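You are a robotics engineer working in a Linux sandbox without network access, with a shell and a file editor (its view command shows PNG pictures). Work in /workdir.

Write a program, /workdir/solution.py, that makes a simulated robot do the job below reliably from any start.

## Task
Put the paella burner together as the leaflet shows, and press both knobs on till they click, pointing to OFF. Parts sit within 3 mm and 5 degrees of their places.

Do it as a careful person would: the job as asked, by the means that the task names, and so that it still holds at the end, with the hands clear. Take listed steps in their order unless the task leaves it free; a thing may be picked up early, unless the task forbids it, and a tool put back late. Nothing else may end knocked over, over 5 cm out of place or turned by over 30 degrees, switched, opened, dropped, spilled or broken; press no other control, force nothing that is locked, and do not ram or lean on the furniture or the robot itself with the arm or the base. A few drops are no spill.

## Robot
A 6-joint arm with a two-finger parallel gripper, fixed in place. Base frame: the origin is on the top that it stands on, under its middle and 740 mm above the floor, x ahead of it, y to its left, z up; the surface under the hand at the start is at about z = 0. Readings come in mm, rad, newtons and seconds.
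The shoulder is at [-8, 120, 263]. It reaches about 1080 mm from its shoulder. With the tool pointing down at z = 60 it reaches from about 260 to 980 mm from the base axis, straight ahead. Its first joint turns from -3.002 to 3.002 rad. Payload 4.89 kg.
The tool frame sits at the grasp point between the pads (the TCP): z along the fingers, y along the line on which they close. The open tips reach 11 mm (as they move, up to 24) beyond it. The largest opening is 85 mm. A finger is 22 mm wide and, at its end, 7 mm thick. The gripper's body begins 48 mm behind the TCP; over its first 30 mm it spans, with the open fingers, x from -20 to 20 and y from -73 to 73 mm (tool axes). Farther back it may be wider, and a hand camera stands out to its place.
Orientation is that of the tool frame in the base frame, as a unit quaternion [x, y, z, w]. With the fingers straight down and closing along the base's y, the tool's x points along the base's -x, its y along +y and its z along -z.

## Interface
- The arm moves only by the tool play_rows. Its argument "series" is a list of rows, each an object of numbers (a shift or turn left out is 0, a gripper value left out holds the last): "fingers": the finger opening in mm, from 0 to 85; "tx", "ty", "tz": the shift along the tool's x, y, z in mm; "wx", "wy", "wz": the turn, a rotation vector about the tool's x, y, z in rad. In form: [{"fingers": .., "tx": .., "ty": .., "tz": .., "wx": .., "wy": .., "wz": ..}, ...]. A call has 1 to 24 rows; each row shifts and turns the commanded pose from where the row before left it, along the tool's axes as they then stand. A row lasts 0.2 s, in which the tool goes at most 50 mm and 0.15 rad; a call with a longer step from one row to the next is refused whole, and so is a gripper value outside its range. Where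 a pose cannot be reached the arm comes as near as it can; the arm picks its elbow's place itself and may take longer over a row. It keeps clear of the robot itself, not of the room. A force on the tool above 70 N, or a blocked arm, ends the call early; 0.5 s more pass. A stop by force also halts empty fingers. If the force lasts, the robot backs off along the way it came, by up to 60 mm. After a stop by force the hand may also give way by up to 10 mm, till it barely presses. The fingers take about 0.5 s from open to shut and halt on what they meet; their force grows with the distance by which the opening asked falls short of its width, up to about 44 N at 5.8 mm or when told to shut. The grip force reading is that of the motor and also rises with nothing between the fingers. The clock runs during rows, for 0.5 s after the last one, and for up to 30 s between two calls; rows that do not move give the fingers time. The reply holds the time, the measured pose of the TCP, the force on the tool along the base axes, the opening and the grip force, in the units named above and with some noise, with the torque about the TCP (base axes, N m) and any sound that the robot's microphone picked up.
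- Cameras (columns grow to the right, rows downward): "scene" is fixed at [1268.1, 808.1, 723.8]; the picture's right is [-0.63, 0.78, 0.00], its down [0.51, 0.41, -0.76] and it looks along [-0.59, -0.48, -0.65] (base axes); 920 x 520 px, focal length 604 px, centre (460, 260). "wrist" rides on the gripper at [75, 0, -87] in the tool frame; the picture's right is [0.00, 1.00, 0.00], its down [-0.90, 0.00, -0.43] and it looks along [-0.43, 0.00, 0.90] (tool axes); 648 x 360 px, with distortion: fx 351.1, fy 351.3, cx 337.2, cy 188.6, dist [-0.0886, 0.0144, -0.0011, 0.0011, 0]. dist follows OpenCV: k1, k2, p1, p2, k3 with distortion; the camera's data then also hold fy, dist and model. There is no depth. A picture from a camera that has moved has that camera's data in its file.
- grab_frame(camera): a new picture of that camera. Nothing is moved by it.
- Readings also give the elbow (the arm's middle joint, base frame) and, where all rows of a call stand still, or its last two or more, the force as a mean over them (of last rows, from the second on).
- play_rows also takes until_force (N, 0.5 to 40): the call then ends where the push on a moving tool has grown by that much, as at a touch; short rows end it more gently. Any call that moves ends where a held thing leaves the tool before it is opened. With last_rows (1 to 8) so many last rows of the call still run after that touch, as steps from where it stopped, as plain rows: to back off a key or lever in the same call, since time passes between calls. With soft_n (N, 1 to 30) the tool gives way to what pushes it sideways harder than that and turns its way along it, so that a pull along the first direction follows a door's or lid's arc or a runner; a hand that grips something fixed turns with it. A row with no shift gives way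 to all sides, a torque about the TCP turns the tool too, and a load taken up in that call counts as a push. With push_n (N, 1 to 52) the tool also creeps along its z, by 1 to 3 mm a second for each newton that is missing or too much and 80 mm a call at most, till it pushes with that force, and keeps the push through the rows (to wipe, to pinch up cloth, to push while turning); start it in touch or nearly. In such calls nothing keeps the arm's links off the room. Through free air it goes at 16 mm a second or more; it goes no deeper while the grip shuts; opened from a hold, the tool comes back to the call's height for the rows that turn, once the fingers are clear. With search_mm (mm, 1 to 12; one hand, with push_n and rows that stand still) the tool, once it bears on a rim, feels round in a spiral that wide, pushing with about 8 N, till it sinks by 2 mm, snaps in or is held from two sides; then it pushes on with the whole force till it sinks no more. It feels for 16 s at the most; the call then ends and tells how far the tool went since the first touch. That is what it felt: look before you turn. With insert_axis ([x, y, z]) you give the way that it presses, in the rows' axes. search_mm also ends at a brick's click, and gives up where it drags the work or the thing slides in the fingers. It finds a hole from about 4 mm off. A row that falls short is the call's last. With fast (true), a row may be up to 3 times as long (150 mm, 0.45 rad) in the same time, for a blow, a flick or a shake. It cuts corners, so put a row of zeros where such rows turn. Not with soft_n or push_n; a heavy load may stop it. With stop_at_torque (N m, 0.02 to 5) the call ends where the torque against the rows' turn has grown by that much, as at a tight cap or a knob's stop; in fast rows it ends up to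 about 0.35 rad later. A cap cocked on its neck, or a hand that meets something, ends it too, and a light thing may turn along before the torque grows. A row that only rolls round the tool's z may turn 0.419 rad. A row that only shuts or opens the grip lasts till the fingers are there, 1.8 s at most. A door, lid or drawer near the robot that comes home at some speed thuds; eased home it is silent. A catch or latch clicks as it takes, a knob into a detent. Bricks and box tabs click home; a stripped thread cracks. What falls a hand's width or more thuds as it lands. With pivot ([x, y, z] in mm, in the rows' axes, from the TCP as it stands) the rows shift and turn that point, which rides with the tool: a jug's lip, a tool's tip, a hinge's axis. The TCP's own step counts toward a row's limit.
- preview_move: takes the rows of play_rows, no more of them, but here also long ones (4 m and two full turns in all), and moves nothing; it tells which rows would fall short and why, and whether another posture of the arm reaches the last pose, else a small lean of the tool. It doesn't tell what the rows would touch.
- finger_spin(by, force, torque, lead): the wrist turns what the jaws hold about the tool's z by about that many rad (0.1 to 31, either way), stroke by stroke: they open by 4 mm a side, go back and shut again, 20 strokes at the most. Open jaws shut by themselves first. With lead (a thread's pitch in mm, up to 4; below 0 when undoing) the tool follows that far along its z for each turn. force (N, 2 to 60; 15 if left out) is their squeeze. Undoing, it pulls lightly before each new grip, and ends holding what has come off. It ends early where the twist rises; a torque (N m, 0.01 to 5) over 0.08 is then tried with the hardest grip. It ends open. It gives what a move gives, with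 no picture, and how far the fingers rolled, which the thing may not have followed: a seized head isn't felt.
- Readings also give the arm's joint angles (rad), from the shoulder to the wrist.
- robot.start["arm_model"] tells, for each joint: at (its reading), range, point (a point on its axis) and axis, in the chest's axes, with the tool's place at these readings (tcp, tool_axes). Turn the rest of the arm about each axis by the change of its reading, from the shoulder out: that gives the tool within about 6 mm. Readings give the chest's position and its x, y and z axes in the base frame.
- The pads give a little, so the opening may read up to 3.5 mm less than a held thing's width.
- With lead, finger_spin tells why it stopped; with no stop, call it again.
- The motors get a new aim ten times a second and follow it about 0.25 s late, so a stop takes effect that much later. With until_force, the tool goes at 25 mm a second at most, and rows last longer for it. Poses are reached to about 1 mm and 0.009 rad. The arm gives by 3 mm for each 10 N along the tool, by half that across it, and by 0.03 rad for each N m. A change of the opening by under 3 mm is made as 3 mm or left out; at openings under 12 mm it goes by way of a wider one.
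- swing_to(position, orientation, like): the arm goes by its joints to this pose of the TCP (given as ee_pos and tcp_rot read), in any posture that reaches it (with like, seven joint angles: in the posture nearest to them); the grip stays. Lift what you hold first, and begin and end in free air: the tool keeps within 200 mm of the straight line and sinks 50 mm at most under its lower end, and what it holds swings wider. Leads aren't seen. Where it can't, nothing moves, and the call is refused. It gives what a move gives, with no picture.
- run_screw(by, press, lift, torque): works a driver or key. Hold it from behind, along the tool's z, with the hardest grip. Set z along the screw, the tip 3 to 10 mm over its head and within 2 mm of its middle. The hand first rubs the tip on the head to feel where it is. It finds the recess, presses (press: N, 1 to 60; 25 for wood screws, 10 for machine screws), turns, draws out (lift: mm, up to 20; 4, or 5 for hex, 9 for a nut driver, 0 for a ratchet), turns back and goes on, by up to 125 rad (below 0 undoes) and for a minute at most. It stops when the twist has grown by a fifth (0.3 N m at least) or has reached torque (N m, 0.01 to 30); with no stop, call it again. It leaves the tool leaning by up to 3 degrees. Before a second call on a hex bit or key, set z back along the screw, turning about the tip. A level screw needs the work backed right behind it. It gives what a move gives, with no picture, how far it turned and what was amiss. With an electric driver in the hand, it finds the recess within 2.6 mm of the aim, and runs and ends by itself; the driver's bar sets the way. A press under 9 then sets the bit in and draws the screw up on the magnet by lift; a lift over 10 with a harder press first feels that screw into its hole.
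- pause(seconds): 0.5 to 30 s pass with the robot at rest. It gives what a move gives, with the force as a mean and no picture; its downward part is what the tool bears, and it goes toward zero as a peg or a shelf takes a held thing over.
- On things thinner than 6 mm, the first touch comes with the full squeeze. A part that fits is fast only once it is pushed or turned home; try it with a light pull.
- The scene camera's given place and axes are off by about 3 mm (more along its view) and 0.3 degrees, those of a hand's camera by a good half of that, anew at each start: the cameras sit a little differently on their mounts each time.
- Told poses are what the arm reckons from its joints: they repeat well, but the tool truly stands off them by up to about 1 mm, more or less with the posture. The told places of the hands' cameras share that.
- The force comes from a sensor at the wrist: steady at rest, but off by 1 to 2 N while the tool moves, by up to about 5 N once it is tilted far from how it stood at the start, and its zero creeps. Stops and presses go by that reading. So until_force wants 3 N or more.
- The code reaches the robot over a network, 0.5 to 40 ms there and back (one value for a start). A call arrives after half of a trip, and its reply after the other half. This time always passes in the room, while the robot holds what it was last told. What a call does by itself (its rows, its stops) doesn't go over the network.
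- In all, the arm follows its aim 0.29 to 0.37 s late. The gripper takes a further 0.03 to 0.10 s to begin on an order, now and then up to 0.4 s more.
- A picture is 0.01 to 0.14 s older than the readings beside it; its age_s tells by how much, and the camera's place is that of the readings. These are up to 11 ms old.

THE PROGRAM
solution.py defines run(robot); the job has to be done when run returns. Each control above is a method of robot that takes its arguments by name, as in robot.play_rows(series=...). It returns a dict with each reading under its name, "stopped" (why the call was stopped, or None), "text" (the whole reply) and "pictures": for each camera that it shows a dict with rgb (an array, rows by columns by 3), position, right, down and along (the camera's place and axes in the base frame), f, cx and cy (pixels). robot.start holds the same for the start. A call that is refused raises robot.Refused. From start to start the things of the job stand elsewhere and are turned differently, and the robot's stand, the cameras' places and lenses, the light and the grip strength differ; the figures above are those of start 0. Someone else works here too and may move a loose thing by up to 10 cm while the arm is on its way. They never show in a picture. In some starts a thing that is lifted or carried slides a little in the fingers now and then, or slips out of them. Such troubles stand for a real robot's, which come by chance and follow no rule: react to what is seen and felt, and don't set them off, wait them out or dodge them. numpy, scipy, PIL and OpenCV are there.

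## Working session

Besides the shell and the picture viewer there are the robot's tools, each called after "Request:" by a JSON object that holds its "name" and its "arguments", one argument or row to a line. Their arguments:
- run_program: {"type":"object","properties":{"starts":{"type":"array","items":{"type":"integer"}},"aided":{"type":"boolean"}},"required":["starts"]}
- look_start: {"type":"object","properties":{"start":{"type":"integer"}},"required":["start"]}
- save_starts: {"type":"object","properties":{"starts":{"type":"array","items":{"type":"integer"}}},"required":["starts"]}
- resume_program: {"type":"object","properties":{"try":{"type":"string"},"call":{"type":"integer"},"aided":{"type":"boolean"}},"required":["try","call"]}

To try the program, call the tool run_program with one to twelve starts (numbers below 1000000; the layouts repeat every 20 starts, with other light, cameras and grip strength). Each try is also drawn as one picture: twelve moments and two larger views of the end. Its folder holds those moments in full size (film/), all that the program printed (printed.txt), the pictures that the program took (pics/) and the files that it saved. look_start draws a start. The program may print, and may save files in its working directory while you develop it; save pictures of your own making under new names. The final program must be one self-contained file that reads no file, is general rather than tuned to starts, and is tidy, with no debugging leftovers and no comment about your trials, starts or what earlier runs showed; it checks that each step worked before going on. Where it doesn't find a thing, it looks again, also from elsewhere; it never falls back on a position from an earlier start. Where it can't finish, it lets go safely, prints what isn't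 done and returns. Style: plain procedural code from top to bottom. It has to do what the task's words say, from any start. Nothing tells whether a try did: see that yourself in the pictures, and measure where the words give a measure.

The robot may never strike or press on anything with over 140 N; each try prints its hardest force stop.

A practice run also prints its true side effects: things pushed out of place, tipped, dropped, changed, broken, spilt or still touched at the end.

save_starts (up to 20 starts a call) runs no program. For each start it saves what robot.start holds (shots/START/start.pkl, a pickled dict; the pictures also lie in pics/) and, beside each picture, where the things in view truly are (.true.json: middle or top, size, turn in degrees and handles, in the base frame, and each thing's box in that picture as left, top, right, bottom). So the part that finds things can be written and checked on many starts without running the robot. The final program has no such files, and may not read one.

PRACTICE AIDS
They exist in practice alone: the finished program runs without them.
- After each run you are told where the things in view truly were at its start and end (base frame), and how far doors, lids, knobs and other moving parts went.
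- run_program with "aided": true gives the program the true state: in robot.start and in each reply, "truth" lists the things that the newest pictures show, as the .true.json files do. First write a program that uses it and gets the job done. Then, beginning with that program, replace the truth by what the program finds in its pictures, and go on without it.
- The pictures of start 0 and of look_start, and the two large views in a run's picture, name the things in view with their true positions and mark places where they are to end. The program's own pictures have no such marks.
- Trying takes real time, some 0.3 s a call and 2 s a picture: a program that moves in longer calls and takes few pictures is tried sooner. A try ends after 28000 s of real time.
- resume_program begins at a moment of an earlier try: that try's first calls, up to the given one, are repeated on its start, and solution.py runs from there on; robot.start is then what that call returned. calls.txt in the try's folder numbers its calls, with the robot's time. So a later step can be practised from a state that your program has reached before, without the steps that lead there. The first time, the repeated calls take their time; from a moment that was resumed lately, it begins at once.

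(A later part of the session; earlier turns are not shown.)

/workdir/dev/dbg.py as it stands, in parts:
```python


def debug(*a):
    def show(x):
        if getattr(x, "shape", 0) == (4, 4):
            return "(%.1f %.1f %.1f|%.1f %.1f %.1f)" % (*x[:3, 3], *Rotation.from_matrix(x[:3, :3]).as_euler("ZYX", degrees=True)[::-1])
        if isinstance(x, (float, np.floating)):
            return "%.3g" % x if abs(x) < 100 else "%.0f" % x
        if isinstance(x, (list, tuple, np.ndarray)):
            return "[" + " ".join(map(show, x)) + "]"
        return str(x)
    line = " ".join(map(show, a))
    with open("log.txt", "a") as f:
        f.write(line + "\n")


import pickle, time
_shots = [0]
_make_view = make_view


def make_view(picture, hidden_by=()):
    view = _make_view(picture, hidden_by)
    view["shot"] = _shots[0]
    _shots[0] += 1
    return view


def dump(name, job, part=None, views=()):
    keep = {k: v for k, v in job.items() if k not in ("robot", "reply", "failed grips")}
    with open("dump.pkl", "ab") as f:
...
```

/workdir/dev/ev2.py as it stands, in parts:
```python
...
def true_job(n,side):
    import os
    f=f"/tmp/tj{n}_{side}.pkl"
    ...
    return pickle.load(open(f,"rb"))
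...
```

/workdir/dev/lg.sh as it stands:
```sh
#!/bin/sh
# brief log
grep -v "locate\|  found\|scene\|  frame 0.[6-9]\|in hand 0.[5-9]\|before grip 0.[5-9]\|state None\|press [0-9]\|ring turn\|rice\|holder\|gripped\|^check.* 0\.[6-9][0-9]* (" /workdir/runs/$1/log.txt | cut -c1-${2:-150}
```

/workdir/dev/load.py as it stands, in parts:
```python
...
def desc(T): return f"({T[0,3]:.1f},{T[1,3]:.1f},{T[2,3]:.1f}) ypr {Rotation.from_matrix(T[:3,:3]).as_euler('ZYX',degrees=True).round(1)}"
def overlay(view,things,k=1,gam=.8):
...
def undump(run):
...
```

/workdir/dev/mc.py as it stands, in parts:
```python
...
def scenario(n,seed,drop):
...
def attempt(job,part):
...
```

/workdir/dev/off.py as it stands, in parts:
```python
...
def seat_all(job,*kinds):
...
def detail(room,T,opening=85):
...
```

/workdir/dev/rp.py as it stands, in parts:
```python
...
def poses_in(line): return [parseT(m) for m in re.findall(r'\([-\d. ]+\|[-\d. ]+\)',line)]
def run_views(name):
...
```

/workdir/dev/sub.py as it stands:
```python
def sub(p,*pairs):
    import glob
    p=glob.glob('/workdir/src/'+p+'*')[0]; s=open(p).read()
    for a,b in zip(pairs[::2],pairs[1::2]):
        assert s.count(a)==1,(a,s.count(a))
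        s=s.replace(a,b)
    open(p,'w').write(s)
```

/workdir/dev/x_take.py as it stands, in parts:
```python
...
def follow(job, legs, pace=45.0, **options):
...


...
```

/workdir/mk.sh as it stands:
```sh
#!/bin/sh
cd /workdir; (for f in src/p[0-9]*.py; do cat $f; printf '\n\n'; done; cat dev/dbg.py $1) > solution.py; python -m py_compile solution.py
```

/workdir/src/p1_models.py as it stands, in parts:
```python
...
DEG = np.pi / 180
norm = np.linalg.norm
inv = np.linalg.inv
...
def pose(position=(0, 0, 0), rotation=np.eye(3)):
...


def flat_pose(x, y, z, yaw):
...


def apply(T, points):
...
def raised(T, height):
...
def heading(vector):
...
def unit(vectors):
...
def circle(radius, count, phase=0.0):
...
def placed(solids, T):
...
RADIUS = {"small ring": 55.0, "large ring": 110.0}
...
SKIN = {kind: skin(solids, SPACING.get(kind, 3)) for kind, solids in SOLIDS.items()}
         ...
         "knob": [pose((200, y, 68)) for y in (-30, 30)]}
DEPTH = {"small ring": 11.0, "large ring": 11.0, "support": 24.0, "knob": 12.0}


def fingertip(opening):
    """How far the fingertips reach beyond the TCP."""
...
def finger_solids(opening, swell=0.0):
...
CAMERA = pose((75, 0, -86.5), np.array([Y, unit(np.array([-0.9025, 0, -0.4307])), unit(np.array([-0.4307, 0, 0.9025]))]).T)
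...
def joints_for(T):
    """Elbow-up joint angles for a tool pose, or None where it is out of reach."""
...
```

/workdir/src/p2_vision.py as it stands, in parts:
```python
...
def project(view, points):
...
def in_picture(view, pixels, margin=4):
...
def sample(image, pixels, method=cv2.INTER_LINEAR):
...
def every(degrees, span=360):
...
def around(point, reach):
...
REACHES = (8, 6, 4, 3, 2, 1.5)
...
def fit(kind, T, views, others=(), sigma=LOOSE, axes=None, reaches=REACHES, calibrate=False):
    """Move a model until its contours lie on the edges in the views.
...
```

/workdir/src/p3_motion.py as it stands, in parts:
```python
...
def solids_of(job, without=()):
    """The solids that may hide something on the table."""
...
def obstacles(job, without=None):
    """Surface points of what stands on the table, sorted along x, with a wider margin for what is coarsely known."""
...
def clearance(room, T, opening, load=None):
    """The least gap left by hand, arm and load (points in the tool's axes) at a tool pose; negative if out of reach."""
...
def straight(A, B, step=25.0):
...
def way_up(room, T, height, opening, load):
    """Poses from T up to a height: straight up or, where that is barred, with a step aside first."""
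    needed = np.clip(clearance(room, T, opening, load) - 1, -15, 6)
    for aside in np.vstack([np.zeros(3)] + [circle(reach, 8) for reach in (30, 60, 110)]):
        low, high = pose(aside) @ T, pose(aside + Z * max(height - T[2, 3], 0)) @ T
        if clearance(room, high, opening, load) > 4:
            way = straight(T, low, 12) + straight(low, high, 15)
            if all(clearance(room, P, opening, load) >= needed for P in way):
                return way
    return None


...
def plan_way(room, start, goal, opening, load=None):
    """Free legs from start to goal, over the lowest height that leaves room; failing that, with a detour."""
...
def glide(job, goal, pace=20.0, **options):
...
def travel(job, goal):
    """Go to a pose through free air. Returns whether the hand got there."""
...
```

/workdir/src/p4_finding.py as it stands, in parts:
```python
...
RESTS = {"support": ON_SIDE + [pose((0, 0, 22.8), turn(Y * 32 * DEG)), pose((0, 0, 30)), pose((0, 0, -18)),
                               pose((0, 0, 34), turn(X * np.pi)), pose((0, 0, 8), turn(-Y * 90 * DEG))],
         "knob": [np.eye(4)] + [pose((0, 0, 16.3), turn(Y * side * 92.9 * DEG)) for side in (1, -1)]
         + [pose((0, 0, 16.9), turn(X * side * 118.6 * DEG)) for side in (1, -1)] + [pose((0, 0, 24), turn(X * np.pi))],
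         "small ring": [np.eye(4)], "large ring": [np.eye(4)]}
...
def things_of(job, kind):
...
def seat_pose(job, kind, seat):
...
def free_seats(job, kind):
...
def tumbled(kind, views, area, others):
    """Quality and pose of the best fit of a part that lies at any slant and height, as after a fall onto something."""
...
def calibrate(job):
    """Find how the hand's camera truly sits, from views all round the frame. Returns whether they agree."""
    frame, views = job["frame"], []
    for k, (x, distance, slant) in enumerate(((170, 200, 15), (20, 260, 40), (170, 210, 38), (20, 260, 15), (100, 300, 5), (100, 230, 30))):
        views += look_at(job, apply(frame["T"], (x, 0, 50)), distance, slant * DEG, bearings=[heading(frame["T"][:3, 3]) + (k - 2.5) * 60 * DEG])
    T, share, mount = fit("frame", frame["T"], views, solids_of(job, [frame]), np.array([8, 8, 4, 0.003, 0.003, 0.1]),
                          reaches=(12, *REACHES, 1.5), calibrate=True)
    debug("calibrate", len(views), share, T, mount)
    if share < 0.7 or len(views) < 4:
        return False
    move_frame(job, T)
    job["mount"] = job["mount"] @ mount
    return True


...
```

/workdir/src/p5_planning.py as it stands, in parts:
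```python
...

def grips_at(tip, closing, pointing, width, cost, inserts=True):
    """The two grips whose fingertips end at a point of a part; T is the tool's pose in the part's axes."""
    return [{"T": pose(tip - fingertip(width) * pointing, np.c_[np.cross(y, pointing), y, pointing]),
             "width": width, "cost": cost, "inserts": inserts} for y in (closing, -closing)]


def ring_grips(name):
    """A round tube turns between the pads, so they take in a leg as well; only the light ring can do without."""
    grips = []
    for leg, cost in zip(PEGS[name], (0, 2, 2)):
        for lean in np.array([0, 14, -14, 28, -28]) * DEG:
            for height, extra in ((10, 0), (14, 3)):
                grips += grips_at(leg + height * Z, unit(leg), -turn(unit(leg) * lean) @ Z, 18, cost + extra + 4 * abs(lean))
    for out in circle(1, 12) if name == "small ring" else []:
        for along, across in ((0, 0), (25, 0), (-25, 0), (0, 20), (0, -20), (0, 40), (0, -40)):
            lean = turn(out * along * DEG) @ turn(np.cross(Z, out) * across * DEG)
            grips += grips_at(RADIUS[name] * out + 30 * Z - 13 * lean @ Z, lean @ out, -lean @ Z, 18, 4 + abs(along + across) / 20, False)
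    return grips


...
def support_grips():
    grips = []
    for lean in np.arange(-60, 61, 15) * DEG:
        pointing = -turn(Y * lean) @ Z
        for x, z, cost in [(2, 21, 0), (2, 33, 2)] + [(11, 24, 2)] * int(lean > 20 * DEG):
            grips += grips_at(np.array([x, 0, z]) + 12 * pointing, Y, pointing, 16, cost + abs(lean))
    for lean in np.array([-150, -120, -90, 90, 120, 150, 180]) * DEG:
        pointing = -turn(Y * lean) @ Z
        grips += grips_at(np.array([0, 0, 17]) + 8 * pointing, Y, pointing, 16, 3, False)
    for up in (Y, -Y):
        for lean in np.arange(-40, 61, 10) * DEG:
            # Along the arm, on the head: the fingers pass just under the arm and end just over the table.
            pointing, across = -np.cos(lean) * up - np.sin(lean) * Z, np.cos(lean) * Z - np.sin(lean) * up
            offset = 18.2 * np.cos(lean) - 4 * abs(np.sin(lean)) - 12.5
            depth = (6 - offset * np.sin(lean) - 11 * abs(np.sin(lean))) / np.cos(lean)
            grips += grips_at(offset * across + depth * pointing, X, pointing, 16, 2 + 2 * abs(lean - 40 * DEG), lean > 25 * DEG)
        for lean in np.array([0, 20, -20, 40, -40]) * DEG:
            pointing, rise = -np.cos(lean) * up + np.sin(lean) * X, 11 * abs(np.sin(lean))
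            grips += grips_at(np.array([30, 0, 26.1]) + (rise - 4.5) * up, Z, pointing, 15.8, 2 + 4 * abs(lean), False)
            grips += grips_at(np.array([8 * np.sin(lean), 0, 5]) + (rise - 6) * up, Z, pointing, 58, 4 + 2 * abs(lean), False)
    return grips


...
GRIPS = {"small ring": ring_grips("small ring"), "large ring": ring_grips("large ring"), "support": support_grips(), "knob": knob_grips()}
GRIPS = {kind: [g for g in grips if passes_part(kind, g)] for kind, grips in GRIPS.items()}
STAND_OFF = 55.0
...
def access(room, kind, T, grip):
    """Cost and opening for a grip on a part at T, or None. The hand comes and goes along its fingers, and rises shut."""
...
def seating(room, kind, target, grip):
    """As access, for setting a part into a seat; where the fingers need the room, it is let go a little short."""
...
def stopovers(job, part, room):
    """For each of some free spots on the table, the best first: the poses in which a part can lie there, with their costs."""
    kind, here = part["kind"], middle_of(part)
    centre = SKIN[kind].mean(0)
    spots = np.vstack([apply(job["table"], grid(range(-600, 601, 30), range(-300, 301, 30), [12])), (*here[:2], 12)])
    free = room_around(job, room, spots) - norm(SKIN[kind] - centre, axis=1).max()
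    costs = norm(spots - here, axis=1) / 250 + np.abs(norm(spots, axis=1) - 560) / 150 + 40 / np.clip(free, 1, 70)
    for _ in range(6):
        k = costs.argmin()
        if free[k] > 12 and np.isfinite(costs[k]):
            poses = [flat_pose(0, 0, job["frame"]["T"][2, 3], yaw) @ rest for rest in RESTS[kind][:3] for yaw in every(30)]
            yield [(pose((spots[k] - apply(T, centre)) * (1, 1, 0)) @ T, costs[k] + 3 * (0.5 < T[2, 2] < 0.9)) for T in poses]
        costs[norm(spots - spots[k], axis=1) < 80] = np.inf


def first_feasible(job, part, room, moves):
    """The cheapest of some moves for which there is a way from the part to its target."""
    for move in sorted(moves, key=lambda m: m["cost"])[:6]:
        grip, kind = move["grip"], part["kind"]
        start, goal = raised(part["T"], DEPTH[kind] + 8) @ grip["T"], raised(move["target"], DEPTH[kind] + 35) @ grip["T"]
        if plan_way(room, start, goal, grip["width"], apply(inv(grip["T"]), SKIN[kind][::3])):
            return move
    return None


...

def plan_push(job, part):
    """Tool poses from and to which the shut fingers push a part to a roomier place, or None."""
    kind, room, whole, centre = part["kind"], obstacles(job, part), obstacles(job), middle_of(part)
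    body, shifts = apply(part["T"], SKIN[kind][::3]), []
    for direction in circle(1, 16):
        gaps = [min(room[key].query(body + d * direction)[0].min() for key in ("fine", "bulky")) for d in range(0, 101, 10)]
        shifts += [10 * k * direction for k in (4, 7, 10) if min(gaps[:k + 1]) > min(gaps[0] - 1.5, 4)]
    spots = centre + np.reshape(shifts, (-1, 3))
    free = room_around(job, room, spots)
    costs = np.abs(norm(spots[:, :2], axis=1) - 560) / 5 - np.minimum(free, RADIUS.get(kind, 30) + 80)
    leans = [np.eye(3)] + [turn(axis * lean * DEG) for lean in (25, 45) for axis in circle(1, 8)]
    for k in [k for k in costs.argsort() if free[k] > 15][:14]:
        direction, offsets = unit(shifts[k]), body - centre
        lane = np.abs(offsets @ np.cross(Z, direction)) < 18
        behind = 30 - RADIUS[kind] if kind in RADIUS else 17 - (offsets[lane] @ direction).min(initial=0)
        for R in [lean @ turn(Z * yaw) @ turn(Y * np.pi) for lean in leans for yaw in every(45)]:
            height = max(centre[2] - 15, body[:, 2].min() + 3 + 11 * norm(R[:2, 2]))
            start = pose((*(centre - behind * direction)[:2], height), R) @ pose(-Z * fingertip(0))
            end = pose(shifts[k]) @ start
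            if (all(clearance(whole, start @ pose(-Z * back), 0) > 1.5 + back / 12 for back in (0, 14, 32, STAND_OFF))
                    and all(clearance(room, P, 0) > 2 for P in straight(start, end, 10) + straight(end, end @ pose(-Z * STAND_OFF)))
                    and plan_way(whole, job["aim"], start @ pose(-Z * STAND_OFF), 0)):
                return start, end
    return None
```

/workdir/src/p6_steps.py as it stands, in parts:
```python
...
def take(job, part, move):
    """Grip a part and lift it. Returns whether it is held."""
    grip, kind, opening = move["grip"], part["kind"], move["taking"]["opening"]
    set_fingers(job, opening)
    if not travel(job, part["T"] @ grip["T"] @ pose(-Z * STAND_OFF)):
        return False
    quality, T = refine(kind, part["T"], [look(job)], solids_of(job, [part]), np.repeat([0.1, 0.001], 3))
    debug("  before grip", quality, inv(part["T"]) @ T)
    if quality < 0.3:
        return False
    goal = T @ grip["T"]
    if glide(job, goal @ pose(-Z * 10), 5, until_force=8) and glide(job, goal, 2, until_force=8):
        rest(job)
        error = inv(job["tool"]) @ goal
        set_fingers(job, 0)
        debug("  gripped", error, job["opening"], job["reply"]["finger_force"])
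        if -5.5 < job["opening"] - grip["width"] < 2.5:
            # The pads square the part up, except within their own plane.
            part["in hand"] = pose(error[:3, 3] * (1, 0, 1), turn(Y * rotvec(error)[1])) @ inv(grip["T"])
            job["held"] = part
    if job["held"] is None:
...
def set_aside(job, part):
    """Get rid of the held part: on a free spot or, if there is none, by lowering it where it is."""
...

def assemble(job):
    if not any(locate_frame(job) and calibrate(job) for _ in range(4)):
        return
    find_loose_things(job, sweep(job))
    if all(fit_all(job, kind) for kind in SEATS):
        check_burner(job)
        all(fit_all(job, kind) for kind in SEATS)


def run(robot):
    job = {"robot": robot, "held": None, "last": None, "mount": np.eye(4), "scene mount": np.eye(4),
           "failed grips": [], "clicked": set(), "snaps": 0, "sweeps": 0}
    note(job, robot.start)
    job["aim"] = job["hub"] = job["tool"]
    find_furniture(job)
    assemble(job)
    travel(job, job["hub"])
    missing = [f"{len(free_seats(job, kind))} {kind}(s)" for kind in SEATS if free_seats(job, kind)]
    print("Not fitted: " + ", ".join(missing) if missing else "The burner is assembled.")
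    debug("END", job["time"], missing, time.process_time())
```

```bash
cd /workdir && cat > dev/fing2.py <<'EOF'
exec(open('/workdir/dev/rp.py').read())
out=[];ims=[]
for run in sorted(glob.glob('/workdir/runs/0[12][089]_start*')):
    name=run.split('/')[-1]
    if name[:3] not in ('018','019','020'): continue
    log,ts,view=run_views(name); L=[l for l in log if l.startswith('calibrate')][0]
    F,mount=poses_in(L)
    vs=[view(k) for t,k in ts[:14]]
    mean=np.median([v['rgb'] for v in vs],0).astype(np.float32)
    v=dict(vs[0],T=CAMERA@mount,rgb=mean)
    res=[]
    for s in (-1,1):
        tip=project(v,np.array([[11,s*(42.5+3.5),fingertip(85)-0.5]]))[0]
        rows=np.arange(-7,7.01,.1); prof=np.mean([sample(mean,np.c_[np.full(len(rows),tip[0]+d),tip[1]+rows][None],cv2.INTER_CUBIC)[0] for d in (-3,0,3)],0)
        g=np.abs(np.gradient(gaussian_filter1d(prof[:,0]-0.9*prof[:,2],6))); g2=np.abs(np.gradient(gaussian_filter1d(prof[:,0],6)))
        res.append(rows[(g+g2).argmax()])
    out.append((F[2,3],*res,*mount[:3,3])); print(name,np.round(out[-1],2))
out=np.array(out); m=out[:,1:3].mean(1); print(np.corrcoef(out[:,0],m)[0,1],np.polyfit(out[:,0],m,1),m.std(),out[:,0].mean(),out[:,0].std())
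EOF
python dev/fing2.py
```

```text
018_start0 [-0.9  3.   3.4 -1.2  0.5 -1.3]
018_start3 [-1.1  2.9  2.7 -1.7 -2.7 -1. ]
018_start5 [-1.3  1.8  1.2  1.  -1.2 -0.8]
019_start0 [-0.8  3.9  3.7 -1.5  0.9 -1.4]
019_start1 [-1.6  2.1  2.7 -0.4  0.3 -3.3]
019_start10 [-1.1  3.3  3.5 -0.5 -0.7 -2.3]
019_start11 [-0.9  2.4  2.5  0.2 -1.2  1.7]
019_start12 [-0.6  3.   3.2 -0.4  0.6  3.4]
019_start13 [-1.7  0.9  0.9  0.2  0.5  3.1]
019_start2 [-0.6  4.2  3.7  1.5  0.6  0.9]
019_start4 [-0.4  3.6  4.3  0.1  1.   1.8]
019_start6 [-1.8  1.4  1.7 -1.3 -0.6  8.7]
019_start7 [-1.4  2.7  2.8  1.1 -0.4  1.7]
019_start8 [-1.8 -0.   0.9  0.3 -0.6  1.6]
019_start9 [-1.2  3.2  3.4 -0.1  0.4  3.8]
020_start1 [-1.6  1.8  2.5 -0.4  0.2 -3.4]
020_start10 [-1.   3.5  3.5 -0.7 -0.5 -2.4]
020_start11 [-0.2  4.7  4.6 -0.1 -0.2  1.1]
020_start14 [-1.1  3.2  2.9  0.5  0.9 -0.3]
020_start15 [-0.6  3.7  4.1 -0.1  0.7 -5.1]
020_start16 [-0.1  4.5  3.8 -0.3 -1.8  2.3]
020_start17 [-1.   3.2  3.7  0.3 -0.6  1. ]
020_start18 [-0.1  5.3  5.4 -1.1  0.5 -3.4]
020_start19 [-2.   2.8  3.4 -0.1 -0.7  0.2]
020_start3 [-1.   3.1  3.2 -1.9 -2.4 -1. ]
020_start5 [-1.2  1.9  1.6  1.  -0.9 -0.8]
020_start6 [-1.6  1.5  1.5 -1.7 -0.6  8.6]
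0.8193948648656378 [1.77 4.82] 1.1230744838595021 -1.0629629629629629 0.5186507767832682
```

```bash
cd /workdir && cat > dev/fing3.py <<'EOF'
exec(open('/workdir/dev/rp.py').read())
out=[]
def resid(vs,mean,mount):
    v=dict(vs[0],T=CAMERA@mount,rgb=mean); res=[]
    for s in (-1,1):
        tip=project(v,np.array([[11,s*(42.5+3.5),fingertip(85)-0.5]]))[0]
        rows=np.arange(-7,9.01,.1); prof=np.mean([sample(mean,np.c_[np.full(len(rows),tip[0]+d),tip[1]+rows][None],cv2.INTER_CUBIC)[0] for d in (-3,0,3)],0)
        g=np.abs(np.gradient(gaussian_filter1d(prof[:,0]-0.9*prof[:,2],6))); g2=np.abs(np.gradient(gaussian_filter1d(prof[:,0],6)))
        res.append(rows[(g+g2).argmax()])
    return np.mean(res)
for run in sorted(glob.glob('/workdir/runs/0[12][089]_start*')):
    name=run.split('/')[-1]
    if name[:3] not in ('019','020'): continue
    log,ts,view=run_views(name); L=[l for l in log if l.startswith('calibrate')][0]
    F,mount=poses_in(L)
    vs=[view(k) for t,k in ts[:14]]
    mean=np.median([v['rgb'] for v in vs],0).astype(np.float32)
    cal=[dict(v,T=v['T']@inv(mount),hand=placed(finger_solids(85,1.2),v['T']@inv(mount)@inv(CAMERA))) for v in vs[1:7]]
    row=[]
    for sz,z0 in ((4,0),(1e-3,-0.5)):
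        F0=flat_pose(F[0,3],F[1,3],z0,heading(F[:3,0]))
        T,share,m=fit('frame',F0,cal,[],np.array([8,8,sz,0.003,0.003,0.1]),reaches=(12,*REACHES,1.5),calibrate=True)
        row+=[T[2,3],share,resid(vs,mean,m),m[2,3]]
    out.append(row); print(name,np.round(row,2),flush=True)
out=np.array(out); print(out.mean(0),out.std(0))
EOF
export OMP_NUM_THREADS=1 OPENBLAS_NUM_THREADS=1; python dev/fing3.py; grep -n "7.5\|8.5" src_018/p5*.py
```

```text
019_start0 [-0.78  0.94  4.05 -1.42 -0.5   0.94  4.6  -1.6 ]
019_start1 [-1.63  0.89  2.25 -3.33 -0.5   0.88  4.65 -4.29]
019_start10 [-1.06  0.91  3.2  -2.31 -0.5   0.91  4.35 -2.74]
019_start11 [-0.9   0.87  2.4   1.74 -0.5   0.87  3.2   1.4 ]
019_start12 [-0.58  0.91  2.7   3.36 -0.5   0.91  2.9   3.3 ]
019_start13 [-1.66  0.9   1.2   3.06 -0.5   0.89  3.65  2.09]
019_start2 [-0.58  0.89  4.1   0.94 -0.5   0.89  4.25  0.87]
019_start4 [-0.43  0.92  4.1   1.83 -0.5   0.92  3.95  1.88]
019_start6 [-1.83  0.9   1.55  8.68 -0.5   0.9   4.6   7.62]
019_start7 [-1.45  0.93  2.5   1.7  -0.5   0.93  4.45  0.93]
019_start8 [-1.82  0.91  0.55  1.62 -0.5   0.9   3.35  0.58]
019_start9 [-1.21  0.91  3.5   3.81 -0.5   0.91  5.05  3.24]
020_start1 [-1.56  0.89  2.05 -3.36 -0.5   0.88  4.2  -4.24]
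020_start10 [-0.97  0.91  3.6  -2.42 -0.5   0.92  4.5  -2.78]
020_start11 [-0.22  0.89  4.95  1.07 -0.5   0.89  4.4   1.32]
020_start14 [-1.14  0.92  2.8  -0.32 -0.5   0.91  4.   -0.85]
020_start15 [-0.56  0.87  3.85 -5.07 -0.5   0.87  3.95 -5.12]
020_start16 [-0.1   0.9   4.    2.34 -0.5   0.9   3.25  2.65]
020_start17 [-0.98  0.92  3.4   1.04 -0.5   0.92  4.35  0.67]
020_start18 [-0.14  0.9   5.35 -3.35 -0.5   0.91  4.6  -3.08]
020_start19 [-1.98  0.9   3.1   0.19 -0.5   0.88  5.95 -0.99]
020_start3 [-1.05  0.92  3.05 -0.99 -0.5   0.92  4.4  -1.39]
020_start5 [-1.22  0.9   2.1  -0.83 -0.5   0.9   3.7  -1.5 ]
020_start6 [-1.62  0.9   1.75  8.59 -0.5   0.9   4.45  7.67]
[-1.06  0.91  3.    0.69 -0.5   0.9   4.2   0.23] [0.55 0.02 1.14 3.34 0.   0.02 0.64 3.25]
29:                grips += grips_at(Z * (7.5 + 11 * abs(np.sin(lean))), closing, pointing, width, cost + 3 * abs(lean))
```

```bash
cd /workdir && cp -r src src_020 && cat > /tmp/e.py <<'EOF'
exec(open('dev/sub.py').read())
sub('p1','''DEPTH = {"small ring": 11.0, "large ring": 11.0, "support": 24.0, "knob": 12.0}
''','''DEPTH = {"small ring": 11.0, "large ring": 11.0, "support": 24.0, "knob": 12.0}
TABLE_TOP = -0.5
''')
sub('p4','''    T, share, mount = fit("frame", frame["T"], views, solids_of(job, [frame]), np.array([8, 8, 4, 0.003, 0.003, 0.1]),
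                          reaches=(12, *REACHES, 1.5), calibrate=True)''',
'''    T, share, mount = fit("frame", raised(frame["T"], TABLE_TOP - frame["T"][2, 3]), views, solids_of(job, [frame]),
                          np.array([8, 8, 0.001, 0.003, 0.003, 0.1]), reaches=(12, *REACHES, 1.5), calibrate=True)''')
sub('p5','''def grips_at(tip, closing, pointing, width, cost, inserts=True):
    """The two grips whose fingertips end at a point of a part; T is the tool's pose in the part's axes."""
    return [{"T": pose(tip - fingertip(width) * pointing, np.c_[np.cross(y, pointing), y, pointing]),
             "width": width, "cost": cost, "inserts": inserts} for y in (closing, -closing)]''',
'''def grips_at(tip, closing, pointing, width, cost, inserts=True, aside=(0, 0, 0)):
    """The two grips whose fingertips end at a point of a part, coming in a little aside; T is the tool in the part's axes."""
    return [{"T": pose(tip - fingertip(width) * pointing, np.c_[np.cross(y, pointing), y, pointing]),
             "width": width, "cost": cost, "inserts": inserts, "aside": aside} for y in (closing, -closing)]''',
'Z * (7.5 + 11 * abs(np.sin(lean)))','Z * (9 + 11 * abs(np.sin(lean)))',
'''2 + 2 * abs(lean - 40 * DEG), lean > 25 * DEG)''','''2 + 2 * abs(lean - 40 * DEG), lean > 25 * DEG, -3 * Z)''',
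'''            poses = [flat_pose(0, 0, job["frame"]["T"][2, 3], yaw) @ rest for rest in RESTS[kind][:3] for yaw in every(30)]
            yield [(pose((spots[k] - apply(T, centre)) * (1, 1, 0)) @ T, costs[k] + 3 * (0.5 < T[2, 2] < 0.9)) for T in poses]''',
'''            poses = [flat_pose(0, 0, TABLE_TOP, yaw) @ rest for rest in RESTS[kind][:3 if kind == "support" else None] for yaw in every(30)]
            yield [(pose((spots[k] - apply(T, centre)) * (1, 1, 0)) @ T, costs[k] + 3 * (0.5 < T[2, 2] < 0.9)) for T in poses]''')
s=open('src/p5_planning.py').read()
a=s.index('def first_feasible'); b=s.index('def plan_push')
s=s[:a]+'''def first_feasible(part, room, moves):
    """The cheapest of some moves for which there is a way from the part to its target."""
    kind, barred = part["kind"], []
    for move in sorted(moves, key=lambda m: m["cost"]):
        grip = move["grip"]
        if len(barred) < 8 and sum(grip is g for g in barred) < 2:
            start, goal = raised(part["T"], DEPTH[kind] + 8) @ grip["T"], raised(move["target"], DEPTH[kind] + 35) @ grip["T"]
            if plan_way(room, start, goal, grip["width"], apply(inv(grip["T"]), SKIN[kind][::3])):
                return move
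            barred.append(grip)
    return None


def cost_table(ways):
    return np.array([[way["cost"] if way else np.inf for way in row] for row in ways])


def plan_move(job, part):
    """The next move of a part: to a seat or, where no one grip will do for that, to a pose on the table that leads on."""
    kind, room, grips = part["kind"], obstacles(job, part), GRIPS[part["kind"]]
    prices = np.array([grip["cost"] + 2 * sum(grip is g for g in job["failed grips"]) for grip in grips])
    takes = {k: {"grip": grip, "taking": way, "cost": prices[k] + way["cost"]}
             for k, grip in enumerate(grips) for way in [access(room, kind, part["T"], grip)] if way}
    seats = {seat: seat_pose(job, kind, seat) for seat in free_seats(job, kind)}
    move = first_feasible(part, room, [dict(take, seat=seat, target=T, leaving=way, cost=take["cost"] + way["cost"])
                                       for seat, T in seats.items() for take in takes.values()
                                       for way in [seating(room, kind, T, take["grip"])] if way])
    if move or not takes:
        return move
    to_seat = cost_table([[seating(room, kind, T, grip) for grip in grips] for T in seats.values()]).min(0)
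    stops, ways = [], []
    for poses in stopovers(job, part, room):
        stops += poses
        ways += [[access(room, kind, T, grip) for grip in grips] for T, _ in poses]
        table, remaining = cost_table(ways), to_seat
        for _ in range(3):
            # What is left to do from each stop, and with each grip, allowing for one more change of grip each time.
            onward = np.array([cost + 8 for _, cost in stops]) + (table + prices + remaining).min(1)
            remaining = np.minimum(to_seat, (table + onward[:, None]).min(0))
        move = first_feasible(part, room, [dict(take, seat=None, target=T, leaving=ways[n][k], cost=take["cost"] + table[n, k] + onward[n])
                                           for n, (T, _) in enumerate(stops) for k, take in takes.items()
                                           if np.isfinite(table[n, k] + onward[n])])
        if move:
            return move
    return None


'''+s[b:]
open('src/p5_planning.py','w').write(s)
sub('p5','''    costs = np.abs(norm(spots[:, :2], axis=1) - 560) / 5 - np.minimum(free, RADIUS.get(kind, 30) + 80)
''','''    within_reach = np.array([any(access(room, kind, pose(shift) @ part["T"], grip) for grip in GRIPS[kind]) for shift in shifts])
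    costs = np.abs(norm(spots[:, :2], axis=1) - 560) / 5 - np.minimum(free, RADIUS.get(kind, 30) + 80) - 100 * within_reach
''')
sub('p6','''    goal = T @ grip["T"]
    if glide(job, goal @ pose(-Z * 10), 5, until_force=8) and glide(job, goal, 2, until_force=8):
''','''    goal, beside = T @ grip["T"], T @ pose(grip["aside"]) @ grip["T"]
    if glide(job, beside @ pose(-Z * 10), 5, until_force=8) and follow(job, [[beside], [goal]], 2, until_force=8):
''','''    if not travel(job, part["T"] @ grip["T"] @ pose(-Z * STAND_OFF)):''','''    if not travel(job, part["T"] @ pose(grip["aside"]) @ grip["T"] @ pose(-Z * STAND_OFF)):''',
'''    assemble(job)
    travel(job, job["hub"])
''','''    try:
        assemble(job)
    except robot.Refused as refusal:
        print("A move was refused:", refusal)
        job["aim"] = job["tool"]
    if job["held"] is not None:
        set_aside(job, job["held"])
    travel(job, job["home"])
''','job["aim"] = job["hub"] = job["tool"]','job["aim"] = job["home"] = job["tool"]')
EOF
python /tmp/e.py && ./mk.sh && export OMP_NUM_THREADS=1 OPENBLAS_NUM_THREADS=1 && (timeout 560 python dev/mc.py 1 0 1 > /tmp/m1.txt 2>&1 &) ; cat > /tmp/t.py <<'EOF'
exec(open('/workdir/dev/mc.py').read().split("if __name__")[0])
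d=[x for x in undump('020_start15') if x[0]=='none']
for x in d[:12:3]+[x for x in undump('020_start1') if x[0]=='none'][:6:2]:
    job,part=x[1],x[2]['part']; job['failed grips']=[]
    t0=time.time(); print(desc(part['T']),attempt(job,part),'%.0fs'%(time.time()-t0),flush=True)
for a in ((11,5,0),(16,4,0)):
    t0=time.time(); print(a,attempt(*scenario(*a)),'%.0fs'%(time.time()-t0),flush=True)
EOF
export OMP_NUM_THREADS=1 OPENBLAS_NUM_THREADS=1; timeout 560 python /tmp/t.py; cat /tmp/m1.txt
```

```text
(465.5,-221.9,7.8) ypr [128.1   2.9 -90.4] 39>21>1 19s
(453.3,-264.3,8.3) ypr [142.8   2.6 -90.2] 40>21>1 20s
(455.8,-264.5,8.0) ypr [172.7   3.  -90.4] 40>21>1 19s
(439.8,-219.2,7.6) ypr [-167.5    3.4  -90. ] 23>2 9s
(70.0,287.7,6.5) ypr [-95.5   2.9 -89.3] 25>8 8s
(28.0,301.7,6.9) ypr [-97.    3.  -89.8] 25>8 7s
(12.4,311.3,6.5) ypr [-89.7   3.2 -89.4] 25>8 8s
(11, 5, 0) P>P>4 2s
(16, 4, 0) FAIL takes=2 80s
```

```bash
cd /workdir && cat /tmp/m1.txt; dev/lg.sh 020_start15 170 | head -14; cat > /tmp/t.py <<'EOF'
exec(open('/workdir/dev/mc.py').read().split("if __name__")[0])
job,part=scenario(16,4,0); kind=part['kind']; room=obstacles(job,part); print(desc(part['T']))
for g in GRIPS[kind]:
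    a=access(room,kind,part['T'],g)
    if a:
        tool=part['T']@g['T']; print(desc(tool),g['cost'],g['inserts'],a,joints_for(tool))
        start=raised(tool,19); load=apply(inv(g['T']),SKIN[kind][::3])
        print(' clear',clearance(room,start,18,load),detail(room,start,18))
        for aside in circle(60,8): print('   ',aside,round(clearance(room,pose(aside)@start,18,load),1),round(clearance(room,pose(aside+Z*80)@start,18,load),1))
print(room['bulky'].query(apply(part['T'],SKIN[kind]))[0].min())
EOF
python /tmp/t.py
```

```text
  find frame 0.743 (334.1 -543.1 -0.4|-0.0 0.0 90.5)
calibrate 6 0.873 (333.1 -542.5 -0.6|-0.1 0.0 90.4) (-0.1 0.7 -5.1|0.1 0.1 0.1)
      ~ no way (257.1 -308.9 406.3|179.9 2.9 -100.0) (260.9 -46.3 411.1|180.0 -21.0 80.0)
      ~ no way (257.1 -308.9 406.3|179.9 2.9 -100.0) (236.3 -37.4 411.1|180.0 -21.0 60.0)
== small ring 71.4 (234.8 -99.3 -0.9|0.4 0.4 -5.4)
      ~ no way (255.9 -781.8 406.2|-180.0 3.1 -179.9) (231.7 -122.7 197.5|-180.0 7.0 -100.0)
      ~ no way (255.9 -781.8 406.2|-180.0 3.1 -179.9) (234.6 -95.8 265.0|180.0 -5.0 120.0)
  move [None 15.2 5 18 34 34 0 (249.5 -156.3 40.1|-160.4 -0.1 14.2) (244.9 -120.7 -0.6|0.0 0.0 180.0)]
== small ring 129 (235.3 -99.7 -0.1|-0.1 0.4 104.2)
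      ~ no way (253.6 -174.3 91.9|-160.4 -0.1 14.1) (244.8 -98.9 199.8|180.0 -5.0 180.0)
      ~ no way (253.6 -174.3 91.9|-160.4 -0.1 14.1) (235.1 -96.4 265.8|180.0 -5.0 60.0)
  move [None 15.2 5 18 34 34 0 (275.5 -142.3 38.6|-159.7 0.1 44.1) (245.3 -122.9 -0.6|0.0 0.0 90.0)]
== small ring 165 (234.6 -100.1 -0.9|0.2 -0.2 104.1)
      ~ no way (288.7 -155.8 90.3|-159.8 0.1 44.1) (244.3 -99.6 199.0|180.0 -5.0 180.0)
(145.1,-116.9,0.0) ypr [91.1  0.   0. ]
(206.8,-115.7,38.0) ypr [  91.1    0.  -140. ] 6.0 False {'cost': np.float64(1.2542832056478006), 'opening': 34, 'short': 0} [-0.78  0.36  2.63  2.46  2.05  0.9 ]
 clear 2.416045990488188 (array([-0.78,  0.27,  2.63,  2.37,  2.05,  0.9 ]), array([ 78.08, 115.11, 120.11,  62.71]), array([ 96.15, 127.38, 137.31, 131.31, 118.77]), 25.0)
    [60.  0.  0.] 1.3 -4.8
    [42.43 42.43  0.  ] 2.3 -5.2
    [ 0. 60.  0.] -6.0 -5.1
    [-42.43  42.43   0.  ] -12.3 -5.8
    [-60.   0.   0.] -23.6 -5.7
    [-42.43 -42.43   0.  ] -13.1 -5.9
    [ -0. -60.   0.] 2.6 -5.3
    [ 42.43 -42.43   0.  ] 2.5 -5.7
(206.8,-115.7,38.0) ypr [-88.9   0.  140. ] 6.0 False {'cost': np.float64(1.2542832056478006), 'opening': 34, 'short': 0} [-0.78  0.36  2.63  2.46  2.05 -2.24]
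 clear 2.416045990488188 (array([-0.78,  0.27,  2.63,  2.37,  2.05, -2.24]), array([ 78.08, 125.22, 150.21,  62.71]), array([ 96.15, 127.38, 137.31, 131.31, 118.77]), 25.0)
    [60.  0.  0.] 1.3 -4.8
    [42.43 42.43  0.  ] 2.3 -5.2
    [ 0. 60.  0.] -6.0 -5.1
    [-42.43  42.43   0.  ] -12.3 -5.8
    [-60.   0.   0.] -23.6 -5.7
    [-42.43 -42.43   0.  ] -13.1 -5.9
    [ -0. -60.   0.] 2.6 -5.3
    [ 42.43 -42.43   0.  ] 2.5 -5.7
16.44667707413233
```

```bash
cd /workdir && sed -n '/^== small ring 71/,/^== small ring 387/p' runs/020_start15/log.txt | grep -v "no way" | cut -c1-175 | head -70; cat /tmp/m1.txt
```

```text
== small ring 71.4 (234.8 -99.3 -0.9|0.4 0.4 -5.4)
  locate small ring 1 0.837 (235.3 -99.5 -0.5|0.6 -0.2 -5.6) []
  locate small ring 2 0.816 (235.3 -99.7 -0.1|-0.3 -0.2 -5.4) []
  ring turn 0.031 0.4 (235.3 -99.7 -0.1|-0.1 0.4 104.2)
  state None []
  move [None 15.2 5 18 34 34 0 (249.5 -156.3 40.1|-160.4 -0.1 14.2) (244.9 -120.7 -0.6|0.0 0.0 180.0)]
  before grip 0.731 (-0.0 0.2 -0.1|-0.0 0.0 -0.1)
  gripped (-0.6 -0.4 0.3|0.0 -0.0 -0.0) 20.7 29.7
== small ring 129 (235.3 -99.7 -0.1|-0.1 0.4 104.2)
  locate small ring 1 0.806 (235.0 -100.4 -0.4|-0.0 0.1 104.2) []
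  locate small ring 2 0.778 (234.6 -100.1 -0.9|0.2 -0.2 104.1) []
  ring turn 0.0251 0.328 (234.6 -100.1 -0.9|0.2 -0.2 104.1)
  state None []
  move [None 15.2 5 18 34 34 0 (275.5 -142.3 38.6|-159.7 0.1 44.1) (245.3 -122.9 -0.6|0.0 0.0 90.0)]
  before grip 0.757 (0.0 0.1 -0.0|-0.1 0.0 0.1)
  gripped (0.2 -0.1 -0.1|-0.0 -0.2 0.1) 20.5 29.9
== small ring 165 (234.6 -100.1 -0.9|0.2 -0.2 104.1)
  locate small ring 1 0.805 (234.9 -101.3 -0.6|-0.1 0.1 105.1) []
  locate small ring 2 0.759 (234.3 -101.0 -0.9|0.2 -0.2 105.0) []
  ring turn 0.0252 0.336 (234.3 -101.0 -0.9|0.2 -0.2 105.0)
  state None []
  move [None 15.2 5 18 34 34 0 (275.9 -142.5 38.7|159.7 -0.1 -135.0) (245.3 -122.9 -0.6|0.0 0.0 90.0)]
  before grip 0.692 (-0.0 -0.0 -0.0|0.0 0.0 0.1)
  gripped (-0.1 -0.1 0.5|0.2 0.1 0.4) 20.5 29.7
== small ring 209 (234.3 -101.0 -0.9|0.2 -0.2 105.0)
  locate small ring 1 0.856 (234.8 -102.6 -0.7|-3.4 1.7 106.3) []
  locate small ring 2 0.799 (233.7 -102.5 -0.6|0.2 0.1 106.4) []
  ring turn 0.036 0.375 (233.7 -102.5 -0.6|0.2 0.1 106.4)
  state None []
  move [None 15.2 5 18 34 34 0 (250.3 -158.6 39.4|160.1 -0.2 -163.6) (244.9 -120.7 -0.6|0.0 0.0 180.0)]
  before grip 0.644 (-0.1 0.1 -0.1|-0.0 -0.0 -0.0)
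  gripped (-0.6 0.1 -0.1|-0.1 0.1 0.1) 20.7 30.4
== small ring 256 (233.7 -102.5 -0.6|0.2 0.1 106.4)
  locate small ring 1 0.853 (234.3 -104.1 -0.6|-3.7 2.2 107.2) []
  locate small ring 2 0.807 (233.1 -103.8 -0.5|0.2 0.4 107.3) []
  ring turn 0.0362 0.366 (233.1 -103.8 -0.5|0.2 0.4 107.3)
  state None []
  move [None 15.3 5 18 34 34 0 (290.3 -116.4 39.4|-160.0 0.4 77.3) (245.5 -121.3 -0.6|0.0 0.0 150.0)]
  before grip 0.723 (0.0 0.1 0.0|-0.1 -0.0 0.0)
  gripped (-0.6 -0.0 -0.0|0.1 -0.1 0.2) 20 30
    in hand 0.668 0 (0.1 0.4 0.2|0.5 0.7 0.3) 20
    in hand 0.715 0 (1.1 -0.3 0.0|-0.5 -0.4 -0.4) 20
      ~ 315 None stopped in row 11: the force on the tool changed by as much as was ask [0.4 0.8 -0.7]
  laid (-0.3 -0.3 0.1|-0.0 0.2 0.3)
== small ring 320 (245.8 -121.2 -0.5|-0.0 0.2 150.3)
  locate small ring 1 0.891 (246.7 -121.8 -0.8|-0.8 2.4 150.0) []
  locate small ring 2 0.836 (245.7 -121.5 -0.6|-0.1 -0.3 150.1) []
  ring turn 0.0305 0.395 (245.7 -121.5 -0.6|-0.1 -0.3 150.1)
  state None []
  move [0 5.02 2.98 18 34 34 3 (296.2 -99.0 32.0|-179.9 -14.3 120.0) (332.9 -542.5 55.4|-0.1 0.0 90.4)]
  before grip 0.749 (-0.1 -0.1 -0.0|0.0 -0.0 0.1)
  gripped (-0.2 0.6 0.1|-0.1 -0.1 0.1) 17.9 29.6
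    in hand 0.765 0 (-0.5 0.4 -0.9|0.1 0.6 -4.6) 17.9
    frame 0.869 (-0.1 0.2 -0.0|0.0 0.0 -0.0)
    scene 0.98 (0.0 -1.0 0.1|-0.0 -0.0 0.0)
    in hand 0.622 0 (-1.0 0.7 -0.5|-0.4 -0.3 0.0) 17.9
    frame 0.887 (0.2 -0.2 -0.0|-0.0 0.0 -0.0)
    scene 0.985 (-0.0 -0.7 -0.4|-0.0 0.0 0.0)
    in hand 0.677 0 (0.2 0.2 -0.8|-0.5 0.0 -0.0) 17.9
  lowered (-0.4 -0.2 3.4|0.2 0.1 0.1) [3.33 3.54 3.29] [0.77 -0.53 -2.82]
== small ring 387 (333.2 -542.8 58.8|0.0 0.2 90.4)
```

```bash
cd /workdir && cat > /tmp/e.py <<'EOF'
exec(open('dev/sub.py').read())
sub('p5','lean @ out, -lean @ Z, 18, 4 + abs(along + across) / 20, False)','lean @ out, -lean @ Z, 20, 4 + abs(along + across) / 20, False)')
sub('p3','[circle(reach, 8) for reach in (30, 60, 110)]','[circle(reach, 8 if reach < 80 else 12) for reach in (30, 60, 90, 120)]')
EOF
python /tmp/e.py; ./mk.sh; sleep 100; cat /tmp/m1.txt; cat > /tmp/t.py <<'EOF'
exec(open('/workdir/dev/mc.py').read().split("if __name__")[0])
for a in ((16,4,0),):
    t0=time.time(); print(a,attempt(*scenario(*a)),'%.0fs'%(time.time()-t0),flush=True)
EOF
export OMP_NUM_THREADS=1 OPENBLAS_NUM_THREADS=1; timeout 400 python /tmp/t.py; cat /tmp/m1.txt
```

```text
20 of 20
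(16, 4, 0) FAIL takes=2 108s
20 of 20
```

```bash
cd /workdir && export OMP_NUM_THREADS=1 OPENBLAS_NUM_THREADS=1; (timeout 2500 python dev/mc.py 1 1 4 > /tmp/m1.txt 2>&1 &) ; cat > /tmp/t.py <<'EOF'
exec(open('/workdir/dev/mc.py').read().split("if __name__")[0])
job,part=scenario(16,4,0); kind=part['kind']; room=obstacles(job,part); print(desc(part['T']))
for t in job['things']: print(t['kind'],desc(t['T']))
for g in GRIPS[kind]:
    a=access(room,kind,part['T'],g)
    if a:
        tool=part['T']@g['T']; print(desc(tool),g['cost'],g['inserts'],a,joints_for(tool))
        start=raised(tool,19); load=apply(inv(g['T']),SKIN[kind][::3])
        for aside in circle(90,12)[[0,1,2,10,11]]: print('   ',aside,[round(float(clearance(room,pose(aside*s)@start,18,l)),1) for l in (None,load) for s in (.33,.66,1)],round(clearance(room,pose(aside+Z*80)@start,18,load),1))
        print(way_up(room,start,125,20,load) is not None)
        break
t0=time.time(); print(plan_push(job,part),time.time()-t0)
EOF
python /tmp/t.py
```

```text
(145.1,-116.9,0.0) ypr [91.1  0.   0. ]
stand (0.0,0.0,0.0) ypr [0. 0. 0.]
leaflet (86.0,-468.0,0.0) ypr [82.  0.  0.]
wall (184.0,-404.0,0.0) ypr [90.  0.  0.]
frame (304.8,-474.9,0.0) ypr [87.  0.  0.]
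rice box (-54.0,-936.0,0.0) ypr [110.   0.   0.]
small ring (145.1,-116.9,0.0) ypr [91.1  0.   0. ]
large ring (314.0,-785.0,0.0) ypr [-89.   0.   0.]
support (527.4,61.1,8.0) ypr [-111.     2.9   90. ]
support (396.4,60.1,23.2) ypr [167.  32.   0.]
support (364.7,-13.5,30.0) ypr [-91.   0.   0.]
knob (492.0,-165.0,0.0) ypr [149.   0.   0.]
knob (506.0,-323.0,0.0) ypr [137.   0.   0.]
(206.8,-115.7,38.0) ypr [  91.1    0.  -140. ] 6.0 False {'cost': np.float64(1.2969593428918507), 'opening': 36, 'short': 0} [-0.78  0.36  2.63  2.46  2.05  0.9 ]
    [90.  0.  0.] [24.5, 1.7, -2.5, 2.6, 1.7, -2.5] 25.0
    [77.94 45.    0.  ] [25.0, 7.4, -6.0, 2.3, 2.5, -6.0] 13.5
    [45.   77.94  0.  ] [25.0, 23.0, 10.9, 2.2, -0.5, 2.7] -6.1
    [ 45.   -77.94   0.  ] [25.0, 25.0, 16.8, 2.6, 2.5, 2.6] -6.0
    [ 77.94 -45.     0.  ] [25.0, 24.9, 25.0, 2.3, 2.5, 12.6] 14.5
False
None 2.2378087043762207
```

```bash
cd /workdir && export OMP_NUM_THREADS=1 OPENBLAS_NUM_THREADS=1; cat > /tmp/t.py <<'EOF'
exec(open('/workdir/dev/mc.py').read().split("if __name__")[0])
job,part=scenario(16,4,0); kind=part['kind']; room=obstacles(job,part); print(desc(part['T']))
for g in GRIPS[kind]:
    a=access(room,kind,part['T'],g)
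    if a:
        tool=part['T']@g['T']
        start=raised(tool,19); load=apply(inv(g['T']),SKIN[kind][::3]); print(clearance(room,start,20,load))
        for aside in circle(120,12)[[0,1,10,11]]:
            low=pose(aside)@start; high=raised(low,70)
            print('   ',aside,np.array([clearance(room,P,20,load) for P in straight(start,low,12)+straight(low,high,15)]).round(1))
        break
EOF
python /tmp/t.py
```

```text
(145.1,-116.9,0.0) ypr [91.1  0.   0. ]
2.416045990488179
    [120.   0.   0.] [ 2.5  2.5  2.5  2.5  2.3 -2.7 -3.  -2.8 -1.8 -0.9  0.1  1.2  7.3 19.6 25.  25. ]
    [103.92  60.     0.  ] [  2.5   2.3   2.6   2.3   2.3   2.3  -2.6  -5.6  -8.6 -11.7 -14.7  -1.6  11.5  23.8  25.   25. ]
    [  60.   -103.92    0.  ] [ 2.5  2.4  2.3  2.4  2.6  2.3  2.4  2.8 -0.  -6.5 -5.4 -5.7 -5.3 -5.8  1.4]
    [103.92 -60.     0.  ] [ 2.4  2.5  2.5  2.4  2.3  2.5  5.2 11.  10.7  7.5  5.9 -0.   1.7 15.2 23.2 25. ]
```

```bash
cd /workdir && cat > /tmp/e.py <<'EOF'
exec(open('dev/sub.py').read())
sub('p3','[circle(reach, 8 if reach < 80 else 12) for reach in (30, 60, 90, 120)]','[circle(30 * k, 8 * k) for k in (1, 2, 3, 4)]')
EOF
python /tmp/e.py; ./mk.sh; cat > /tmp/t.py <<'EOF'
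exec(open('/workdir/dev/mc.py').read().split("if __name__")[0])
for a in ((16,4,0),):
    t0=time.time(); print(a,attempt(*scenario(*a)),'%.0fs'%(time.time()-t0),flush=True)
EOF
export OMP_NUM_THREADS=1 OPENBLAS_NUM_THREADS=1; timeout 400 python /tmp/t.py; cat /tmp/m1.txt
cat > dev/tumb.py <<'EOF'
exec(open('/workdir/dev/rp.py').read())
for name,kind,t0,where in (('019_start10','knob',713,(365,217,82)),('019_start6','support',551,(411,121,20))):
    log,ts,view=run_views(name)
    job=undump(name)[-1][1]; job['held']=None
    vs=[view(k) for t,k in ts if t>t0]
    def ok(v): 
        px=project(v,np.array([where],float)); return in_picture(v,px,60)[0] and px[0,1]<230
    vs=sorted([v for v in vs if ok(v)],key=lambda v:norm(v['T'][:3,3]-where))
    pick=[]
    for v in vs:
        if all(norm(unit(v['T'][:3,3]-where)-unit(p['T'][:3,3]-where))>.3 for p in pick): pick.append(v)
    pick=pick[:3]; print(name,len(vs),[round(norm(v['T'][:3,3]-where)) for v in pick])
    mount=poses_in([l for l in log if l.startswith('calibrate')][0])[1]
    for v in pick: v['hand']=placed(finger_solids(85,1.2),v['T']@inv(mount)@inv(CAMERA))
    part=min(things_of(job,kind),key=lambda t:norm(t['T'][:3,3]-where))
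    t0=time.time(); q,T=tumbled(kind,pick,around(np.array(where)+(30,20,0),150),solids_of(job,[part])); print(q,desc(T),time.time()-t0)
    cv2.imwrite(f'/tmp/tumb_{kind}.png',np.hstack([overlay(v,[(kind,T)],1) for v in pick]))
a,b=cv2.imread('/tmp/tumb_knob.png'),cv2.imread('/tmp/tumb_support.png'); w=max(a.shape[1],b.shape[1])
cv2.imwrite('/tmp/a.png',np.vstack([np.pad(x,((0,0),(0,w-x.shape[1]),(0,0))) for x in (a,b)]))
EOF
python dev/tumb.py
```

```text
(16, 4, 0) 24>4 7sTraceback (most recent call last):
  File "/workdir/dev/tumb.py", line 4, in <module>
    job=undump(name)[-1][1]; job['held']=None
        ~~~~~~^^^^^^
  File "<string>", line 29, in undump
FileNotFoundError: [Errno 2] No such file or directory: '/workdir/runs/019_start10/dump.pkl'
```

```bash
cd /workdir && export OMP_NUM_THREADS=1 OPENBLAS_NUM_THREADS=1; grep "found\|holder\|^== \|^calib" runs/019_start10/log.txt | tail -12 | cut -c1-120; python - <<'EOF'
s=open('/workdir/dev/tumb.py').read()
s=s.replace("job=undump(name)[-1][1]; job['held']=None","""job=true_job(int(name.split('start')[1]),1); job['frame']['T']=poses_in([l for l in log if l.startswith('calibrate')][0])[0]; seat_all(job,'small ring','large ring')
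    if kind=='knob': seat_all(job,'support')""")
open('/workdir/dev/tumb.py','w').write(s)
EOF
python dev/tumb.py
```

```text
  found knob 0.209 (83.4 -333.8 -2.5|-4.4 1.2 -132.3)
  found knob 0.179 (229.2 213.8 13.5|120.7 -0.3 -7.9)
  holder 0.357 (221.0 281.0 0.0|0.0 0.0 -4.0)
== knob 944 None
  found knob 0.231 (246.9 213.6 11.8|120.7 -2.4 -7.1)
  found knob 0.182 (727.2 -316.9 17.3|-114.7 -0.8 -166.1)
  holder 0.359 (218.0 281.0 0.0|0.0 0.0 -4.0)
== knob 992 None
  found knob 0.198 (1007.3 -327.4 10.9|124.2 -4.8 139.6)
  found knob 0.159 (1034.7 -322.2 16.4|177.8 -9.6 145.5)
  holder 0.397 (218.0 281.0 0.0|0.0 0.0 -4.0)
== knob 1036 None
019_start10 32 [205, 213, 223]
0.5010388593920622 (313.3,273.8,22.7) ypr [-13.2   0.9 171.8] 3.6846468448638916
019_start6 86 [182, 182, 191]
0.8022668878560592 (412.7,124.7,6.7) ypr [-171.4  -89.9 -121.4] 8.775552749633789
```

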